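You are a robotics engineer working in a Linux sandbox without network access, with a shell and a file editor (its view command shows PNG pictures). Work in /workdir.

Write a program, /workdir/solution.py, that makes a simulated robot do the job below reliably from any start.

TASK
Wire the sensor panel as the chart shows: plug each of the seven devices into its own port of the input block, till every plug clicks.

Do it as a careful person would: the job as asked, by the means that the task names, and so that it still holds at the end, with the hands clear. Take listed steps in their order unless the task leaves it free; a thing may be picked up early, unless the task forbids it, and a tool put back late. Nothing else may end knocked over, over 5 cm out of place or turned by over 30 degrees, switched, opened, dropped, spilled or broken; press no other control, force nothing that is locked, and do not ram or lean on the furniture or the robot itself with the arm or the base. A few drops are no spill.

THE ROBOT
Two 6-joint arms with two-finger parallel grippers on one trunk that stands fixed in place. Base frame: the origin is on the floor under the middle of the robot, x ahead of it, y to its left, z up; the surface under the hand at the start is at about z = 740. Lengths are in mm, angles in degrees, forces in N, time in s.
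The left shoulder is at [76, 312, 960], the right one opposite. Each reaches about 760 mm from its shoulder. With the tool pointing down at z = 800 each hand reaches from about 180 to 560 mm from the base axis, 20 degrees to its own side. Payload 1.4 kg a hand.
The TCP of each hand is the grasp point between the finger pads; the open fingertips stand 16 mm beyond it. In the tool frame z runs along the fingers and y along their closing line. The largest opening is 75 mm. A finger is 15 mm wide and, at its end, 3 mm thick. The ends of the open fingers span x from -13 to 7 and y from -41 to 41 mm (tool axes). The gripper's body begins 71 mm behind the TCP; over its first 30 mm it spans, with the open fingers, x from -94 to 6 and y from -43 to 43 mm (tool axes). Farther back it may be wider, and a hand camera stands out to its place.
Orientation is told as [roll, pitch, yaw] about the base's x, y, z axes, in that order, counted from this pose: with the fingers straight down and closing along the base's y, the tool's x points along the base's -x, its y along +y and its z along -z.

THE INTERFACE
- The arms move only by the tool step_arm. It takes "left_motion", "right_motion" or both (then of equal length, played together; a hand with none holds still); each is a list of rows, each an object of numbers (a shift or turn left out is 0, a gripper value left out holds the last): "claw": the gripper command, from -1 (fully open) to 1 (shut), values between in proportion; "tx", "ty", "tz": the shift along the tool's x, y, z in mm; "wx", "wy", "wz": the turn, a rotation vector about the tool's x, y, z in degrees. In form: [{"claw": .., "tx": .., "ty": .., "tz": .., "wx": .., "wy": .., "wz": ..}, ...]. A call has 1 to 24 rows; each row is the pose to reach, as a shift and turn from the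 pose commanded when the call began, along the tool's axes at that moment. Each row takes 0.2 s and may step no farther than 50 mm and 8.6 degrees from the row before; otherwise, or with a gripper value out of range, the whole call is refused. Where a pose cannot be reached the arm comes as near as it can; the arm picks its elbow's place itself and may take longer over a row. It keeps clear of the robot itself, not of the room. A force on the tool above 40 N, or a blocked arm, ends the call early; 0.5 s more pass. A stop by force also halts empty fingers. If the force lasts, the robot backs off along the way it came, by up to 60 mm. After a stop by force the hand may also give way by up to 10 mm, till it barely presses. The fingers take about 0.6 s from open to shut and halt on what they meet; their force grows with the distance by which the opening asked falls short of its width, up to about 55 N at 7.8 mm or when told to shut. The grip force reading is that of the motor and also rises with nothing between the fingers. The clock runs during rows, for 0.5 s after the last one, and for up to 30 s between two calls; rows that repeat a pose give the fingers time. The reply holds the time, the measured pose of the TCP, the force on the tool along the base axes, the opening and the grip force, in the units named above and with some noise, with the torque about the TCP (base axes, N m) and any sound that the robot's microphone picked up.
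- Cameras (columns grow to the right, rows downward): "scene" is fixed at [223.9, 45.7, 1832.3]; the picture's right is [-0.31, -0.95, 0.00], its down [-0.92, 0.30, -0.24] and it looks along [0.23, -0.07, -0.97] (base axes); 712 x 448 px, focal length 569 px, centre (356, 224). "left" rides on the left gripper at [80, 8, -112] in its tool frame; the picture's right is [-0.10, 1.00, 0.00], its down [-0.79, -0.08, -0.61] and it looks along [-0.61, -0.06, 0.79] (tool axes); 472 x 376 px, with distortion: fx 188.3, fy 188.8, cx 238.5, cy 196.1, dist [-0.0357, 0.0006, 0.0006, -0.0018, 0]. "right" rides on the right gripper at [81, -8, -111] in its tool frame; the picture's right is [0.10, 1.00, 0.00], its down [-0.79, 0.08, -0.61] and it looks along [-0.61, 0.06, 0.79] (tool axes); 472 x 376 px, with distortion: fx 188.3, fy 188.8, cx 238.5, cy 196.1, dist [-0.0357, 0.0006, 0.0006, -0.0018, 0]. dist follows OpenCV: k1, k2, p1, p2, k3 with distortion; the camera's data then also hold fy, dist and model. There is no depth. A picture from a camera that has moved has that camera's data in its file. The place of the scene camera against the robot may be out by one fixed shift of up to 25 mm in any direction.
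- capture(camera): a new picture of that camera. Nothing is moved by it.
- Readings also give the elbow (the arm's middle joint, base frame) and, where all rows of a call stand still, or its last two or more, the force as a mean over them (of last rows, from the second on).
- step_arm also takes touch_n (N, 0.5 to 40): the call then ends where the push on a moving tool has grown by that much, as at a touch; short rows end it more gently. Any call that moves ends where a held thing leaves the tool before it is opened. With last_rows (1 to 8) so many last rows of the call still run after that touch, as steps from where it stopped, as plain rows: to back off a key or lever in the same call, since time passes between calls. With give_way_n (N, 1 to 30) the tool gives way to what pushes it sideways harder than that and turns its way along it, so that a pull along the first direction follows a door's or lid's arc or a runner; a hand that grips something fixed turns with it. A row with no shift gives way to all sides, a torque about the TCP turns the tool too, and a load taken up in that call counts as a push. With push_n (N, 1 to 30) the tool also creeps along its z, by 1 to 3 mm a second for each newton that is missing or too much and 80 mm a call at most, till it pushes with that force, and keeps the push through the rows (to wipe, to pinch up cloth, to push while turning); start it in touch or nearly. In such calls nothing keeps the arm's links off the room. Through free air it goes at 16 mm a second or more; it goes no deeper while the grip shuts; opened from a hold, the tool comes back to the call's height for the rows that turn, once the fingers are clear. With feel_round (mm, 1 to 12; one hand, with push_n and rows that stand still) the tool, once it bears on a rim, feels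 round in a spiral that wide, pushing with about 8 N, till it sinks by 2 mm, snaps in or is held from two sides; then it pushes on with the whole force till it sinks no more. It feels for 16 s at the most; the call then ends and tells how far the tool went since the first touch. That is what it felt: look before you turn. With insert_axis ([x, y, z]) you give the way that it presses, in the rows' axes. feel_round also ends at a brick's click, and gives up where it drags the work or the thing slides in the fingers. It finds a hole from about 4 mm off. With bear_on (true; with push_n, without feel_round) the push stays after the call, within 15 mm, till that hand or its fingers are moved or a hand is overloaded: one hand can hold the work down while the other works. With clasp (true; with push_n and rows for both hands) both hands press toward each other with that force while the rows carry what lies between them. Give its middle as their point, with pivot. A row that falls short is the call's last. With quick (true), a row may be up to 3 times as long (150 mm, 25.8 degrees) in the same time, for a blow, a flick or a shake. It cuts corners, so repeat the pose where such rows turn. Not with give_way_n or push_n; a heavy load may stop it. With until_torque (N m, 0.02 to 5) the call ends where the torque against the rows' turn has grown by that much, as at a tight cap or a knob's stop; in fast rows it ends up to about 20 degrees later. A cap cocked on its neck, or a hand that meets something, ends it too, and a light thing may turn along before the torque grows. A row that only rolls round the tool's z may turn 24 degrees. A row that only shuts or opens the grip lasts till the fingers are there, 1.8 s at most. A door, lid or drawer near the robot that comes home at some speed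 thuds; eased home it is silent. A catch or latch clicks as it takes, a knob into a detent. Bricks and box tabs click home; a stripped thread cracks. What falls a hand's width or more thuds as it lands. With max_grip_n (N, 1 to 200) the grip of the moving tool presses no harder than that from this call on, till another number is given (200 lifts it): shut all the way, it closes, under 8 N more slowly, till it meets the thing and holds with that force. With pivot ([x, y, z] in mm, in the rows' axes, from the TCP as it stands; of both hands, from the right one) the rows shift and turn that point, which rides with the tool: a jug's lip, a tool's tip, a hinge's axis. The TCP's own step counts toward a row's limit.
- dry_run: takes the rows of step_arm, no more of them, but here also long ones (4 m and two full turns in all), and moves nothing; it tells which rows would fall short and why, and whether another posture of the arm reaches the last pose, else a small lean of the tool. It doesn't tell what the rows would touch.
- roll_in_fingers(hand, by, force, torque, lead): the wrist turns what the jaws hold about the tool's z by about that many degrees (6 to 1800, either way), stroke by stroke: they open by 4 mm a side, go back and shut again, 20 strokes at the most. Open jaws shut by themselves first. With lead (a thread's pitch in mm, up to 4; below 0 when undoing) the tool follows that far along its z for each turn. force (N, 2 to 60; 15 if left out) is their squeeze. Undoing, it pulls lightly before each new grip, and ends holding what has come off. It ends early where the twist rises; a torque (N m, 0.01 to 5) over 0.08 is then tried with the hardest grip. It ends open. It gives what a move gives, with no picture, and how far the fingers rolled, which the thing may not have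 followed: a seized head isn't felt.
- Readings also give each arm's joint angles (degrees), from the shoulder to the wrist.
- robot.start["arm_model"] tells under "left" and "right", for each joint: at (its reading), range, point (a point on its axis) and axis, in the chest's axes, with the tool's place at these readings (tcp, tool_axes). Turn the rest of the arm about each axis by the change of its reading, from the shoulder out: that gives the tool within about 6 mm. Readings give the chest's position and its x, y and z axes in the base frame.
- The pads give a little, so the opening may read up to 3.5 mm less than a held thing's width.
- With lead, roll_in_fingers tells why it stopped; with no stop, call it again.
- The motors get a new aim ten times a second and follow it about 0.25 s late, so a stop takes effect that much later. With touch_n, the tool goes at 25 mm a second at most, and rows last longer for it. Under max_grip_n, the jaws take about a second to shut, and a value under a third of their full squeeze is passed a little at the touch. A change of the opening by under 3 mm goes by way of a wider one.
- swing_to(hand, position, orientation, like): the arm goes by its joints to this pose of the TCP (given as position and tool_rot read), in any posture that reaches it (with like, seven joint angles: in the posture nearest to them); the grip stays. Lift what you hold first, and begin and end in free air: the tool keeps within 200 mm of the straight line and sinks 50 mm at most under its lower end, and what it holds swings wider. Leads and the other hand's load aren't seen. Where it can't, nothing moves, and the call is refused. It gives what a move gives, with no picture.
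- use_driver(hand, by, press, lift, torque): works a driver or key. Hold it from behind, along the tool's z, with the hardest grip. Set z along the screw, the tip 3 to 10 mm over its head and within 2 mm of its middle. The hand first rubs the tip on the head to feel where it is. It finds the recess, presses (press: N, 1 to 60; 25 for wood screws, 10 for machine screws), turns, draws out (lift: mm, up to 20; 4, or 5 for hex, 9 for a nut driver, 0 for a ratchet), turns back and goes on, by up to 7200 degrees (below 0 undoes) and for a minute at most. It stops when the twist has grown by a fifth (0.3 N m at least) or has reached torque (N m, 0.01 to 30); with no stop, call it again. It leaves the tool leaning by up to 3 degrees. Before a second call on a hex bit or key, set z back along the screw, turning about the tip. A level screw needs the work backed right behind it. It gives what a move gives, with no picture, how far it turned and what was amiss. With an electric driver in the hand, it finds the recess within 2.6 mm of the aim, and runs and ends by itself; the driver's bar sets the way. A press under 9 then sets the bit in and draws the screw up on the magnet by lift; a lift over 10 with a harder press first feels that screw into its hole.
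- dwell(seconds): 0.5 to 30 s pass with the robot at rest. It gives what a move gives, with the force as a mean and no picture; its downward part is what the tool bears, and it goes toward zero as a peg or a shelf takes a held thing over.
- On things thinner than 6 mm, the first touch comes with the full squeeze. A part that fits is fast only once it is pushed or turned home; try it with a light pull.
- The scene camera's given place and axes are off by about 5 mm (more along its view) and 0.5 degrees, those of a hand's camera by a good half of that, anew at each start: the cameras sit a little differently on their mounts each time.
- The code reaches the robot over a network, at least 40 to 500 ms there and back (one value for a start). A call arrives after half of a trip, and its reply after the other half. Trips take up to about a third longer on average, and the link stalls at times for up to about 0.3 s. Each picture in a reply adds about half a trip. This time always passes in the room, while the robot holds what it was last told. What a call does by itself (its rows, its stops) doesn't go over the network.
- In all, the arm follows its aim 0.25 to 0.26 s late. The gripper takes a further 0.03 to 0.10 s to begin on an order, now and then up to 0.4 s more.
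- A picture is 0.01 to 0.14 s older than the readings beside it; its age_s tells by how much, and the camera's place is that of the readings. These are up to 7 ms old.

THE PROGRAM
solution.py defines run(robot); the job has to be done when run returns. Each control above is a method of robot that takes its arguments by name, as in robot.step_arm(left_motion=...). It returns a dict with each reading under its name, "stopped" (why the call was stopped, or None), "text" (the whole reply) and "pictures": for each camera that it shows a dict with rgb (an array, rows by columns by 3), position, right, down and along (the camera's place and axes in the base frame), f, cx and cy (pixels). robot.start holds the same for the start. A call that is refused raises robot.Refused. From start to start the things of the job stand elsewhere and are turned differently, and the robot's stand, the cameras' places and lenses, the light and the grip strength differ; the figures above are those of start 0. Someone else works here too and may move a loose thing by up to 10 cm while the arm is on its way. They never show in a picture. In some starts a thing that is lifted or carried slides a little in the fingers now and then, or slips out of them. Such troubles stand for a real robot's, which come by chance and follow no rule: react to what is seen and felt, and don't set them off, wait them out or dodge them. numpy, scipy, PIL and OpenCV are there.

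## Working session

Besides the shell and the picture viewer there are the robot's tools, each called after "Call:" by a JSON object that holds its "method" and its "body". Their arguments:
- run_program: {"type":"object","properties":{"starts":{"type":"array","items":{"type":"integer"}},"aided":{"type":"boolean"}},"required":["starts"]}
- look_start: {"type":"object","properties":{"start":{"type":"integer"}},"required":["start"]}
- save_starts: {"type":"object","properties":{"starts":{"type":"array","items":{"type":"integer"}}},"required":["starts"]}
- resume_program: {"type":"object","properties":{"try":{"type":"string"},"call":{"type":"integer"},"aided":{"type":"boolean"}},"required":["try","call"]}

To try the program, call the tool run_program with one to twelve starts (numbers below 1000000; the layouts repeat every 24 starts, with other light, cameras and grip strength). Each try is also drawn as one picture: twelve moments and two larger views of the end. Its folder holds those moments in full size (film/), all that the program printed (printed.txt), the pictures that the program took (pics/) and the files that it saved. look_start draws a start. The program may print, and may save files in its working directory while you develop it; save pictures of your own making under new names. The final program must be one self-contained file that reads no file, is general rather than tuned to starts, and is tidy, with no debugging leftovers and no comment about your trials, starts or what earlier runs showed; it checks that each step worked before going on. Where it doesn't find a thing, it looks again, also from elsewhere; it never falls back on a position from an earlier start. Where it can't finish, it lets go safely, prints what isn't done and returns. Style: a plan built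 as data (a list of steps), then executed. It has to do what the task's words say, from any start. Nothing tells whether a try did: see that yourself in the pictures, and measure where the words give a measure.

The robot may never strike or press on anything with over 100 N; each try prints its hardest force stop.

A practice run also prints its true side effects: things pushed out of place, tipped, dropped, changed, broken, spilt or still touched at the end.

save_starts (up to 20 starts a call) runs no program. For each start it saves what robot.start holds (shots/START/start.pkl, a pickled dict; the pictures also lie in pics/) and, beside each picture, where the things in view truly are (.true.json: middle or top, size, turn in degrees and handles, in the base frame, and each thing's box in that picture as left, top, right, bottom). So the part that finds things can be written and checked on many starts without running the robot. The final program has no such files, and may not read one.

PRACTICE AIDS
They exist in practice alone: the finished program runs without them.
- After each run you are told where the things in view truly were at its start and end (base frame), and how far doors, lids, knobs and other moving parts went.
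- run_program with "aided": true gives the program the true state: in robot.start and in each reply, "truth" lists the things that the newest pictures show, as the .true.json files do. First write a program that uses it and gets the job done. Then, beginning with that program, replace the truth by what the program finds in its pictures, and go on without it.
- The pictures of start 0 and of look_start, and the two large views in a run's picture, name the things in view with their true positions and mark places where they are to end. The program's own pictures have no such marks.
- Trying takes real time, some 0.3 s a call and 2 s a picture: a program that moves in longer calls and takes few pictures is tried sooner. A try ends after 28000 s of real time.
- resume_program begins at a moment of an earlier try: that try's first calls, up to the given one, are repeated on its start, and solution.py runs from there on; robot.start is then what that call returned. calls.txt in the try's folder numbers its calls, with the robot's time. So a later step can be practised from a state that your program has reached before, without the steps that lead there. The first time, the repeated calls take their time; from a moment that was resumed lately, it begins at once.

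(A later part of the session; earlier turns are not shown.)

Call:
{"method": "run_program", "body": {"starts": [60,61,62,63,64,65,66,67,68,69,70,71]}}

```text
start 60: the program ran to its end; ended at 1811 s after 824 calls; force stops 0; side effects: none; picture: runs/035_start60/film.png
truly, at the start (base frame, mm): green lead middle [583.0, 303.0, 743.0]; green plug middle [599.0, 208.0, 748.0], turned -1.0 degrees; green plug middle [557.0, 210.0, 748.0], turned -1.0 degrees; yellow lead middle [449.0, 359.0, 743.0]; yellow plug middle [515.0, 288.0, 748.0], turned 32.0 degrees; yellow plug middle [479.0, 267.0, 748.0], turned 32.0 degrees; yellow lead middle [366.0, 225.0, 752.0]; yellow plug middle [352.0, 129.0, 748.0], turned -19.0 degrees; yellow plug middle [317.0, 148.0, 748.0], turned -25.0 degrees; yellow lead middle [380.0, 317.0, 743.0]; yellow plug middle [394.0, 221.0, 748.0], turned -2.0 degrees; yellow plug middle [352.0, 224.0, 748.0], turned -2.0 degrees; black lead middle [666.0, -361.0, 743.0]; black plug middle [632.0, -271.0, 748.0], turned 36.0 degrees; black plug middle [597.0, -294.0, 748.0], turned 36.0 degrees; yellow lead middle [482.0, -359.0, 743.0]
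truly, at the end (base frame, mm): green lead middle [546.0, 76.0, 810.0]; green plug middle [548.0, 5.0, 793.0], turned -56.0 degrees; green plug middle [547.0, 113.0, 792.0], turned -178.0 degrees; yellow lead middle [512.0, 69.0, 836.0]; yellow plug middle [451.0, 113.0, 792.0], turned -156.0 degrees; yellow plug middle [499.0, 6.0, 792.0], turned -167.0 degrees; yellow lead middle [430.0, 58.0, 835.0]; yellow plug middle [402.0, 113.0, 792.0], turned -158.0 degrees; yellow plug middle [403.0, 6.0, 792.0], turned 66.0 degrees; yellow lead middle [471.0, 78.0, 821.0]; yellow plug middle [451.0, 6.0, 792.0], turned -51.0 degrees; yellow plug middle [499.0, 113.0, 792.0], turned 137.0 degrees; black lead middle [547.0, -111.0, 812.0]; black plug middle [547.0, -36.0, 792.0], turned -128.0 degrees; black plug middle [547.0, -143.0, 792.0], turned 51.0 degrees; yellow lead middle [470.0, -82.0, 857.0]
SUPPLY to port 24 V: the grip is not fit for a socket.
BIN A to port 3: the grip is not fit for a socket.
BIN C to port 5: a finger stands on something.
BIN C to port 5: a finger stands on something.
BIN C to port 5: the grip is not fit for a socket.
BIN C to port 5: the plug does not go in.
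BIN C to port 5: the grip is not fit for a socket.
All fourteen plugs have clicked.

start 61: the program ran to its end; ended at 2010 s after 854 calls; force stops 0; side effects: none; picture: runs/035_start61/film.png
truly, at the start (base frame, mm): green lead middle [606.0, 382.0, 743.0]; green plug middle [632.0, 289.0, 748.0], turned 5.0 degrees; green plug middle [590.0, 287.0, 748.0], turned 5.0 degrees; yellow lead middle [487.0, 424.0, 743.0]; yellow plug middle [517.0, 332.0, 748.0], turned 8.0 degrees; yellow plug middle [475.0, 328.0, 748.0], turned 8.0 degrees; yellow lead middle [336.0, 292.0, 743.0]; yellow plug middle [354.0, 197.0, 748.0], turned 1.0 degrees; yellow plug middle [312.0, 199.0, 748.0], turned 1.0 degrees; yellow lead middle [355.0, 368.0, 744.0]; yellow plug middle [369.0, 272.0, 748.0], turned -1.0 degrees; yellow plug middle [327.0, 276.0, 748.0], turned -7.0 degrees; black lead middle [637.0, -302.0, 743.0]; black plug middle [666.0, -210.0, 748.0], turned -3.0 degrees; black plug middle [624.0, -206.0, 748.0], turned -3.0 degrees; yellow lead middle [491.0, -297.0, 743.0]
truly, at the end (base frame, mm): green lead middle [556.0, 133.0, 822.0]; green plug middle [548.0, 57.0, 793.0], turned 10.0 degrees; green plug middle [546.0, 163.0, 792.0], turned -172.0 degrees; yellow lead middle [435.0, 109.0, 844.0]; yellow plug middle [499.0, 163.0, 792.0], turned 77.0 degrees; yellow plug middle [452.0, 56.0, 792.0], turned 12.0 degrees; yellow lead middle [439.0, 94.0, 832.0]; yellow plug middle [498.0, 56.0, 792.0], turned -18.0 degrees; yellow plug middle [450.0, 163.0, 792.0], turned -178.0 degrees; yellow lead middle [430.0, 122.0, 857.0]; yellow plug middle [403.0, 56.0, 792.0], turned -41.0 degrees; yellow plug middle [403.0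, 163.0, 792.0], turned 10.0 degrees; black lead middle [579.0, -45.0, 810.0]; black plug middle [546.0, 13.0, 792.0], turned -118.0 degrees; black plug middle [547.0, -93.0, 792.0], turned 42.0 degrees; yellow lead middle [473.0, -26.0, 840.0]
SUPPLY to port 24 V: a finger stands on something.
BIN B to port 1: a finger stands on something.
BIN B to port 1: a finger stands on something.
BIN B to port 1: a finger stands on something.
BIN B to port 1: the plug does not go in.
BIN A to port 3: the plug does not go in.
BIN C to port 5: a finger stands on something.
All fourteen plugs have clicked.

start 62: the program ran to its end; ended at 1835 s after 764 calls; force stops 0; side effects: none; picture: runs/035_start62/film.png
truly, at the start (base frame, mm): green lead middle [611.0, 292.0, 743.0]; green plug middle [631.0, 198.0, 748.0], turned 1.0 degrees; green plug middle [589.0, 199.0, 748.0], turned 1.0 degrees; yellow lead middle [488.0, 345.0, 743.0]; yellow plug middle [513.0, 251.0, 748.0], turned 4.0 degrees; yellow plug middle [471.0, 250.0, 748.0], turned 4.0 degrees; yellow lead middle [361.0, 233.0, 743.0]; yellow plug middle [336.0, 146.0, 748.0], turned -15.0 degrees; yellow plug middle [296.0, 158.0, 748.0], turned -15.0 degrees; yellow lead middle [277.0, 337.0, 743.0]; yellow plug middle [331.0, 257.0, 748.0], turned 23.0 degrees; yellow plug middle [291.0, 242.0, 748.0], turned 23.0 degrees; black lead middle [682.0, -349.0, 743.0]; black plug middle [679.0, -253.0, 748.0], turned 16.0 degrees; black plug middle [638.0, -263.0, 748.0], turned 16.0 degrees; yellow lead middle [491.0, -357.0, 743.0]
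truly, at the end (base frame, mm): green lead middle [549.0, 77.0, 808.0]; green plug middle [548.0, 6.0, 792.0], turned -59.0 degrees; green plug middle [547.0, 113.0, 792.0], turned -173.0 degrees; yellow lead middle [510.0, 64.0, 827.0]; yellow plug middle [451.0, 113.0, 792.0], turned -170.0 degrees; yellow plug middle [499.0, 6.0, 792.0], turned 141.0 degrees; yellow lead middle [438.0, 50.0, 838.0]; yellow plug middle [402.0, 113.0, 792.0], turned -168.0 degrees; yellow plug middle [403.0, 7.0, 792.0], turned 130.0 degrees; yellow lead middle [496.0, 73.0, 836.0]; yellow plug middle [499.0, 113.0, 792.0], turned 132.0 degrees; yellow plug middle [451.0, 6.0, 792.0], turned 129.0 degrees; black lead middle [563.0, -73.0, 875.0]; black plug middle [548.0, -142.0, 793.0], turned 131.0 degrees; black plug middle [546.0, -37.0, 792.0], turned -165.0 degrees; yellow lead middle [474.0, -80.0, 840.0]
NETWORK to port NET: the grip is not fit for a socket.
SUPPLY to port 24 V: the grip is not fit for a socket.
SUPPLY to port 24 V: the grip is not fit for a socket.
SUPPLY to port 24 V: the plug has moved in the fingers.
SUPPLY to port 24 V: a finger stands on something.
SUPPLY to port 24 V: the grip is not fit for a socket.
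BIN B to port 1: a finger stands on something.
All fourteen plugs have clicked.

start 63: the program ran to its end; ended at 1332 s after 581 calls; force stops 0; side effects: none; picture: runs/035_start63/film.png
truly, at the start (base frame, mm): green lead middle [616.0, 338.0, 743.0]; green plug middle [603.0, 243.0, 748.0], turned -18.0 degrees; green plug middle [564.0, 257.0, 748.0], turned -18.0 degrees; yellow lead middle [491.0, 327.0, 743.0]; yellow plug middle [512.0, 233.0, 748.0], turned 2.0 degrees; yellow plug middle [470.0, 233.0, 748.0], turned 2.0 degrees; yellow lead middle [407.0, 327.0, 743.0]; yellow plug middle [428.0, 233.0, 748.0], turned 2.0 degrees; yellow plug middle [386.0, 233.0, 748.0], turned 2.0 degrees; yellow lead middle [289.0, 353.0, 743.0]; yellow plug middle [328.0, 265.0, 748.0], turned 13.0 degrees; yellow plug middle [287.0, 257.0, 748.0], turned 13.0 degrees; black lead middle [627.0, -303.0, 743.0]; black plug middle [638.0, -207.0, 748.0], turned 8.0 degrees; black plug middle [596.0, -211.0, 748.0], turned 8.0 degrees; yellow lead middle [491.0, -357.0, 743.0]
truly, at the end (base frame, mm): green lead middle [545.0, 78.0, 813.0]; green plug middle [547.0, 7.0, 792.0], turned -16.0 degrees; green plug middle [547.0, 113.0, 792.0], turned 178.0 degrees; yellow lead middle [488.0, 42.0, 876.0]; yellow plug middle [499.0, 113.0, 792.0], turned 137.0 degrees; yellow plug middle [451.0, 6.0, 792.0], turned 33.0 degrees; yellow lead middle [441.0, 58.0, 822.0]; yellow plug middle [403.0, 6.0, 792.0], turned -43.0 degrees; yellow plug middle [403.0, 113.0, 792.0], turned -169.0 degrees; yellow lead middle [508.0, 55.0, 831.0]; yellow plug middle [451.0, 113.0, 792.0], turned -170.0 degrees; yellow plug middle [498.0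, 6.0, 792.0], turned 126.0 degrees; black lead middle [547.0, -111.0, 811.0]; black plug middle [547.0, -37.0, 792.0], turned -110.0 degrees; black plug middle [547.0, -143.0, 792.0], turned 40.0 degrees; yellow lead middle [459.0, -112.0, 832.0]
All fourteen plugs have clicked.

start 64: the program ran to its end; ended at 1230 s after 592 calls; force stops 0; side effects: none; picture: runs/035_start64/film.png
truly, at the start (base frame, mm): green lead middle [617.0, 403.0, 743.0]; green plug middle [629.0, 307.0, 748.0], turned -3.0 degrees; green plug middle [587.0, 311.0, 748.0], turned -3.0 degrees; yellow lead middle [492.0, 379.0, 743.0]; yellow plug middle [524.0, 288.0, 748.0], turned 9.0 degrees; yellow plug middle [483.0, 283.0, 748.0], turned 9.0 degrees; yellow lead middle [397.0, 358.0, 743.0]; yellow plug middle [429.0, 267.0, 748.0], turned 9.0 degrees; yellow plug middle [388.0, 262.0, 748.0], turned 9.0 degrees; yellow lead middle [295.0, 350.0, 743.0]; yellow plug middle [327.0, 259.0, 748.0], turned 9.0 degrees; yellow plug middle [285.0, 254.0, 748.0], turned 9.0 degrees; black lead middle [582.0, -289.0, 743.0]; black plug middle [595.0, -193.0, 748.0], turned 7.0 degrees; black plug middle [553.0, -197.0, 748.0], turned 7.0 degrees; yellow lead middle [491.0, -307.0, 743.0]
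truly, at the end (base frame, mm): green lead middle [584.0, 108.0, 823.0]; green plug middle [547.0, 56.0, 792.0], turned -58.0 degrees; green plug middle [547.0, 163.0, 792.0], turned -169.0 degrees; yellow lead middle [461.0, 80.0, 814.0]; yellow plug middle [451.0, 163.0, 792.0], turned -170.0 degrees; yellow plug middle [499.0, 56.0, 792.0], turned 126.0 degrees; yellow lead middle [494.0, 125.0, 832.0]; yellow plug middle [499.0, 163.0, 792.0], turned 136.0 degrees; yellow plug middle [451.0, 56.0, 792.0], turned 128.0 degrees; yellow lead middle [441.0, 104.0, 837.0]; yellow plug middle [403.0, 163.0, 792.0], turned -170.0 degrees; yellow plug middle [403.0, 56.0, 792.0], turned 127.0 degrees; black lead middle [585.0, -35.0, 844.0]; black plug middle [547.0, -93.0, 792.0], turned 42.0 degrees; black plug middle [547.0, 14.0, 792.0], turned 122.0 degrees; yellow lead middle [473.0, -23.0, 840.0]
All fourteen plugs have clicked.

start 65: the program ran to its end; ended at 1680 s after 790 calls; force stops 0; side effects: none; picture: runs/035_start65/film.png
truly, at the start (base frame, mm): green lead middle [599.0, 439.0, 743.0]; green plug middle [659.0, 363.0, 748.0], turned 27.0 degrees; green plug middle [621.0, 345.0, 748.0], turned 27.0 degrees; yellow lead middle [535.0, 405.0, 743.0]; yellow plug middle [562.0, 312.0, 748.0], turned 5.0 degrees; yellow plug middle [520.0, 310.0, 748.0], turned 5.0 degrees; yellow lead middle [459.0, 418.0, 743.0]; yellow plug middle [443.0, 323.0, 748.0], turned -20.0 degrees; yellow plug middle [404.0, 338.0, 748.0], turned -20.0 degrees; yellow lead middle [303.0, 304.0, 743.0]; yellow plug middle [353.0, 221.0, 748.0], turned 21.0 degrees; yellow plug middle [313.0, 208.0, 748.0], turned 20.0 degrees; black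 lead middle [607.0, -273.0, 743.0]; black plug middle [652.0, -187.0, 748.0], turned -13.0 degrees; black plug middle [611.0, -177.0, 748.0], turned -13.0 degrees; yellow lead middle [491.0, -257.0, 743.0]
truly, at the end (base frame, mm): green lead middle [539.0, 189.0, 808.0]; green plug middle [547.0, 106.0, 792.0], turned 126.0 degrees; green plug middle [547.0, 213.0, 792.0], turned 179.0 degrees; yellow lead middle [441.0, 138.0, 827.0]; yellow plug middle [451.0, 213.0, 792.0], turned -170.0 degrees; yellow plug middle [498.0, 106.0, 792.0], turned 104.0 degrees; yellow lead middle [441.0, 155.0, 838.0]; yellow plug middle [403.0, 213.0, 792.0], turned -169.0 degrees; yellow plug middle [403.0, 106.0, 792.0], turned 137.0 degrees; yellow lead middle [506.0, 143.0, 844.0]; yellow plug middle [499.0, 213.0, 792.0], turned 133.0 degrees; yellow plug middle [451.0, 106.0, 792.0], turned 128.0 degrees; black lead middle [548.0, -11.0, 813.0]; black plug middle [548.0, 64.0, 792.0], turned -123.0 degrees; black plug middle [547.0, -43.0, 792.0], turned 50.0 degrees; yellow lead middle [458.0, -6.0, 828.0]
NETWORK to port NET: the plug is not in the fingers.
NETWORK to port NET: the grip is not fit for a socket.
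NETWORK to port NET: the grip is not fit for a socket.
BIN B to port 1: the plug does not go in.
NEST to port 6: the grip is not fit for a socket.
All fourteen plugs have clicked.

start 66: the program ran to its end; ended at 1562 s after 755 calls; force stops 0; side effects: sp plug bin c a on the floor; sp plug bin c b is still touched; picture: runs/035_start66/film.png
truly, at the start (base frame, mm): green lead middle [522.0, 235.0, 743.0]; green plug middle [560.0, 147.0, 748.0], turned 13.0 degrees; green plug middle [519.0, 139.0, 748.0], turned 13.0 degrees; yellow lead middle [438.0, 237.0, 743.0]; yellow plug middle [470.0, 146.0, 748.0], turned 8.0 degrees; yellow plug middle [428.0, 141.0, 748.0], turned 8.0 degrees; yellow lead middle [361.0, 224.0, 743.0]; yellow plug middle [384.0, 130.0, 748.0], turned 3.0 degrees; yellow plug middle [342.0, 129.0, 748.0], turned 3.0 degrees; yellow lead middle [249.0, 217.0, 743.0]; yellow plug middle [286.0, 128.0, 748.0], turned 12.0 degrees; yellow plug middle [245.0, 121.0, 748.0], turned 12.0 degrees; black lead middle [534.0, -437.0, 743.0]; black plug middle [567.0, -346.0, 748.0], turned -6.0 degrees; black plug middle [526.0, -340.0, 748.0], turned -6.0 degrees; yellow lead middle [441.0, -457.0, 743.0]
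truly, at the end (base frame, mm): green lead middle [527.0, -58.0, 816.0]; green plug middle [497.0, 13.0, 792.0], turned 175.0 degrees; green plug middle [497.0, -94.0, 792.0], turned 55.0 degrees; yellow lead middle [453.0, -46.0, 812.0]; yellow plug middle [401.0, 13.0, 792.0], turned 178.0 degrees; yellow plug middle [449.0, -94.0, 792.0], turned 132.0 degrees; yellow lead middle [449.0, -29.0, 837.0]; yellow plug middle [449.0, 13.0, 792.0], turned 131.0 degrees; yellow plug middle [401.0, -94.0, 792.0], turned -178.0 degrees; black lead middle [534.0, -183.0, 834.0]; black plug middle [496.0, -243.0, 792.0], turned 42.0 degrees; black plug middle [497.0, -136.0, 792.0], turned 124.0 degrees; yellow lead middle [422.0, -173.0, 843.0]; yellow plug middle [449.0, -243.0, 792.0], turned 104.0 degrees; yellow plug middle [352.0, -137.0, 792.0], turned 129.0 degrees; yellow lead middle [395.0, -163.0, 828.0]
NETWORK to port NET: the plug has moved in the fingers.
NETWORK to port NET: the plug is out of reach.
VACUUM to port 2: the plug does not go in.
BIN C to port 5: the way to the socket is blocked.
BIN C to port 5: no plug can be taken.
BIN C to port 5: no plug can be taken.
BIN C to port 5: no plug can be taken.
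BIN C to port 5: no plug can be taken.
BIN C to port 5: no plug can be taken.
BIN C to port 5: no plug can be taken.
Not done: BIN C to port 5

start 67: the program ran to its end; ended at 1522 s after 621 calls; force stops 0; side effects: none; picture: runs/035_start67/film.png
truly, at the start (base frame, mm): green lead middle [615.0, 360.0, 743.0]; green plug middle [642.0, 267.0, 748.0], turned 6.0 degrees; green plug middle [600.0, 265.0, 748.0], turned 6.0 degrees; yellow lead middle [510.0, 299.0, 743.0]; yellow plug middle [545.0, 209.0, 748.0], turned 11.0 degrees; yellow plug middle [504.0, 203.0, 748.0], turned 11.0 degrees; yellow lead middle [395.0, 293.0, 743.0]; yellow plug middle [440.0, 208.0, 748.0], turned 18.0 degrees; yellow plug middle [400.0, 196.0, 748.0], turned 18.0 degrees; yellow lead middle [340.0, 366.0, 743.0]; yellow plug middle [342.0, 269.0, 748.0], turned -9.0 degrees; yellow plug middle [301.0, 278.0, 748.0], turned -10.0 degrees; black lead middle [585.0, -343.0, 743.0]; black plug middle [600.0, -247.0, 748.0], turned 6.0 degrees; black plug middle [558.0, -250.0, 748.0], turned 6.0 degrees; yellow lead middle [496.0, -350.0, 743.0]
truly, at the end (base frame, mm): green lead middle [594.0, 41.0, 832.0]; green plug middle [548.0, 5.0, 793.0], turned -170.0 degrees; green plug middle [547.0, 113.0, 792.0], turned 169.0 degrees; yellow lead middle [442.0, 56.0, 834.0]; yellow plug middle [403.0, 113.0, 792.0], turned -169.0 degrees; yellow plug middle [403.0, 6.0, 792.0], turned 138.0 degrees; yellow lead middle [506.0, 46.0, 838.0]; yellow plug middle [499.0, 113.0, 792.0], turned 137.0 degrees; yellow plug middle [451.0, 6.0, 792.0], turned 129.0 degrees; yellow lead middle [509.0, 61.0, 822.0]; yellow plug middle [451.0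, 113.0, 792.0], turned -168.0 degrees; yellow plug middle [499.0, 6.0, 792.0], turned 132.0 degrees; black lead middle [551.0, -111.0, 810.0]; black plug middle [547.0, -37.0, 792.0], turned -84.0 degrees; black plug middle [547.0, -143.0, 792.0], turned 40.0 degrees; yellow lead middle [458.0, -109.0, 829.0]
NETWORK to port NET: the plug does not go in.
All fourteen plugs have clicked.

start 68: the program ran to its end; ended at 1722 s after 778 calls; force stops 0; side effects: none; picture: runs/035_start68/film.png
truly, at the start (base frame, mm): green lead middle [616.0, 221.0, 743.0]; green plug middle [635.0, 127.0, 748.0], turned 1.0 degrees; green plug middle [593.0, 128.0, 748.0], turned 1.0 degrees; yellow lead middle [516.0, 308.0, 743.0]; yellow plug middle [527.0, 213.0, 748.0], turned -4.0 degrees; yellow plug middle [485.0, 217.0, 748.0], turned -4.0 degrees; yellow lead middle [298.0, 197.0, 743.0]; yellow plug middle [320.0, 103.0, 748.0], turned 3.0 degrees; yellow plug middle [278.0, 103.0, 748.0], turned 3.0 degrees; yellow lead middle [302.0, 322.0, 743.0]; yellow plug middle [351.0, 239.0, 748.0], turned 20.0 degrees; yellow plug middle [311.0, 226.0, 748.0], turned 18.0 degrees; black lead middle [568.0, -424.0, 743.0]; black plug middle [622.0, -344.0, 748.0], turned -19.0 degrees; black plug middle [583.0, -328.0, 748.0], turned -19.0 degrees; yellow lead middle [484.0, -428.0, 743.0]
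truly, at the end (base frame, mm): green lead middle [549.0, 31.0, 815.0]; green plug middle [548.0, -44.0, 792.0], turned 8.0 degrees; green plug middle [546.0, 63.0, 792.0], turned -173.0 degrees; yellow lead middle [400.0, 16.0, 827.0]; yellow plug middle [403.0, 63.0, 792.0], turned 126.0 degrees; yellow plug middle [403.0, -43.0, 792.0], turned 69.0 degrees; yellow lead middle [511.0, 13.0, 828.0]; yellow plug middle [451.0, 63.0, 792.0], turned -171.0 degrees; yellow plug middle [499.0, -44.0, 792.0], turned 127.0 degrees; yellow lead middle [481.0, -12.0, 822.0]; yellow plug middle [499.0, 63.0, 792.0], turned -60.0 degrees; yellow plug middle [452.0, -44.0, 792.0], turned 81.0 degrees; black lead middle [548.0, -157.0, 809.0]; black plug middle [548.0, -86.0, 792.0], turned -56.0 degrees; black plug middle [546.0, -193.0, 792.0], turned 49.0 degrees; yellow lead middle [473.0, -112.0, 811.0]
BIN A to port 3: the plug does not go in.
BIN A to port 3: the plug does not go in.
BIN A to port 3: the plug does not go in.
BIN C to port 5: the grip is not fit for a socket.
All fourteen plugs have clicked.

start 69: the program ran to its end; ended at 1810 s after 773 calls; force stops 0; side effects: none; picture: runs/035_start69/film.png
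truly, at the start (base frame, mm): green lead middle [593.0, 353.0, 743.0]; green plug middle [616.0, 260.0, 748.0], turned 4.0 degrees; green plug middle [574.0, 258.0, 748.0], turned 4.0 degrees; yellow lead middle [514.0, 355.0, 743.0]; yellow plug middle [525.0, 259.0, 748.0], turned -4.0 degrees; yellow plug middle [483.0, 264.0, 748.0], turned -4.0 degrees; yellow lead middle [376.0, 315.0, 743.0]; yellow plug middle [431.0, 236.0, 748.0], turned 24.0 degrees; yellow plug middle [392.0, 220.0, 748.0], turned 24.0 degrees; yellow lead middle [302.0, 353.0, 743.0]; yellow plug middle [327.0, 260.0, 748.0], turned 5.0 degrees; yellow plug middle [286.0, 258.0, 748.0], turned 5.0 degrees; black lead middle [596.0, -388.0, 743.0]; black plug middle [624.0, -296.0, 748.0], turned -2.0 degrees; black plug middle [582.0, -293.0, 748.0], turned -2.0 degrees; yellow lead middle [491.0, -357.0, 743.0]
truly, at the end (base frame, mm): green lead middle [550.0, 78.0, 811.0]; green plug middle [548.0, 6.0, 792.0], turned -59.0 degrees; green plug middle [547.0, 113.0, 792.0], turned -173.0 degrees; yellow lead middle [509.0, 44.0, 847.0]; yellow plug middle [499.0, 113.0, 793.0], turned 140.0 degrees; yellow plug middle [452.0, 6.0, 792.0], turned 149.0 degrees; yellow lead middle [441.0, 53.0, 832.0]; yellow plug middle [403.0, 113.0, 792.0], turned -170.0 degrees; yellow plug middle [403.0, 6.0, 792.0], turned 128.0 degrees; yellow lead middle [509.0, 63.0, 824.0]; yellow plug middle [451.0, 113.0, 792.0], turned -170.0 degrees; yellow plug middle [499.0, 6.0, 792.0], turned 127.0 degrees; black lead middle [571.0, -70.0, 867.0]; black plug middle [547.0, -143.0, 792.0], turned 101.0 degrees; black plug middle [547.0, -36.0, 792.0], turned -123.0 degrees; yellow lead middle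 [473.0, -81.0, 848.0]
SUPPLY to port 24 V: the lead has slipped out of the fingers.
SUPPLY to port 24 V: the plug has moved in the fingers.
SUPPLY to port 24 V: a finger stands on something.
SUPPLY to port 24 V: a finger stands on something.
SUPPLY to port 24 V: the grip is not fit for a socket.
BIN A to port 3: the grip is not fit for a socket.
BIN A to port 3: the grip is not fit for a socket.
All fourteen plugs have clicked.

start 70: the program ran to its end; ended at 2375 s after 935 calls; force stops 0; side effects: none; picture: runs/035_start70/film.png
truly, at the start (base frame, mm): green lead middle [565.0, 341.0, 743.0]; green plug middle [609.0, 255.0, 748.0], turned 17.0 degrees; green plug middle [569.0, 244.0, 748.0], turned 17.0 degrees; yellow lead middle [495.0, 325.0, 743.0]; yellow plug middle [516.0, 231.0, 748.0], turned 2.0 degrees; yellow plug middle [474.0, 231.0, 748.0], turned 2.0 degrees; yellow lead middle [339.0, 242.0, 743.0]; yellow plug middle [358.0, 147.0, 748.0], turned 1.0 degrees; yellow plug middle [316.0, 148.0, 748.0], turned 1.0 degrees; yellow lead middle [383.0, 318.0, 744.0]; yellow plug middle [393.0, 223.0, 748.0], turned -5.0 degrees; yellow plug middle [351.0, 227.0, 749.0], turned -9.0 degrees; black lead middle [663.0, -369.0, 743.0]; black plug middle [644.0, -274.0, 748.0], turned 26.0 degrees; black plug middle [606.0, -291.0, 748.0], turned 26.0 degrees; yellow lead middle [481.0, -374.0, 743.0]
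truly, at the end (base frame, mm): green lead middle [586.0, 56.0, 840.0]; green plug middle [547.0, 113.0, 792.0], turned -179.0 degrees; green plug middle [547.0, 6.0, 792.0], turned 123.0 degrees; yellow lead middle [479.0, 82.0, 822.0]; yellow plug middle [499.0, 112.0, 792.0], turned -136.0 degrees; yellow plug middle [451.0, 6.0, 792.0], turned -146.0 degrees; yellow lead middle [440.0, 39.0, 839.0]; yellow plug middle [498.0, 6.0, 792.0], turned -53.0 degrees; yellow plug middle [452.0, 113.0, 792.0], turned -162.0 degrees; yellow lead middle [443.0, 66.0, 845.0]; yellow plug middle [402.0, 113.0, 792.0], turned 17.0 degrees; yellow plug middle [403.0, 6.0, 792.0], turned 124.0 degrees; black lead middle [569.0, -77.0, 871.0]; black plug middle [547.0, -143.0, 792.0], turned 108.0 degrees; black plug middle [547.0, -36.0, 792.0], turned -123.0 degrees; yellow lead middle [474.0, -77.0, 846.0]
SUPPLY to port 24 V: the grip is not fit for a socket.
SUPPLY to port 24 V: the plug does not go in.
BIN B to port 1: a finger stands on something.
BIN B to port 1: the plug has moved in the fingers.
BIN A to port 3: the plug does not go in.
BIN A to port 3: the grip is not fit for a socket.
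BIN A to port 3: the plug is out of reach.
BIN A to port 3: the grip is not fit for a socket.
BIN C to port 5: a finger stands on something.
BIN C to port 5: the plug does not go in.
All fourteen plugs have clicked.

start 71: the program ran to its end; ended at 1274 s after 597 calls; force stops 0; side effects: none; picture: runs/035_start71/film.png
truly, at the start (base frame, mm): green lead middle [629.0, 298.0, 743.0]; green plug middle [643.0, 203.0, 748.0], turned -2.0 degrees; green plug middle [602.0, 206.0, 748.0], turned -2.0 degrees; yellow lead middle [512.0, 251.0, 743.0]; yellow plug middle [548.0, 161.0, 748.0], turned 11.0 degrees; yellow plug middle [506.0, 154.0, 748.0], turned 11.0 degrees; yellow lead middle [384.0, 239.0, 743.0]; yellow plug middle [445.0, 165.0, 748.0], turned 29.0 degrees; yellow plug middle [408.0, 146.0, 748.0], turned 29.0 degrees; yellow lead middle [298.0, 152.0, 743.0]; yellow plug middle [330.0, 61.0, 748.0], turned 9.0 degrees; yellow plug middle [289.0, 56.0, 748.0], turned 9.0 degrees; black lead middle [605.0, -436.0, 743.0]; black plug middle [617.0, -341.0, 748.0], turned 7.0 degrees; black plug middle [575.0, -345.0, 748.0], turned 7.0 degrees; yellow lead middle [485.0, -432.0, 743.0]
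truly, at the end (base frame, mm): green lead middle [546.0, 28.0, 808.0]; green plug middle [548.0, -44.0, 792.0], turned -9.0 degrees; green plug middle [547.0, 63.0, 792.0], turned -171.0 degrees; yellow lead middle [508.0, 12.0, 822.0]; yellow plug middle [451.0, 63.0, 792.0], turned -169.0 degrees; yellow plug middle [499.0, -44.0, 792.0], turned 143.0 degrees; yellow lead middle [493.0, 26.0, 836.0]; yellow plug middle [499.0, 63.0, 792.0], turned 139.0 degrees; yellow plug middle [451.0, -44.0, 792.0], turned 128.0 degrees; yellow lead middle [441.0, 4.0, 838.0]; yellow plug middle [403.0, 63.0, 792.0], turned -170.0 degrees; yellow plug middle [403.0, -44.0, 792.0], turned 129.0 degrees; black lead middle [544.0, -159.0, 810.0]; black plug middle [548.0, -86.0, 792.0], turned -120.0 degrees; black plug middle [547.0, -193.0, 792.0], turned 53.0 degrees; yellow lead middle [474.0, -125.0, 842.0]
SUPPLY to port 24 V: the grip is not fit for a socket.
SUPPLY to port 24 V: the grip is not fit for a socket.
All fourteen plugs have clicked.
```

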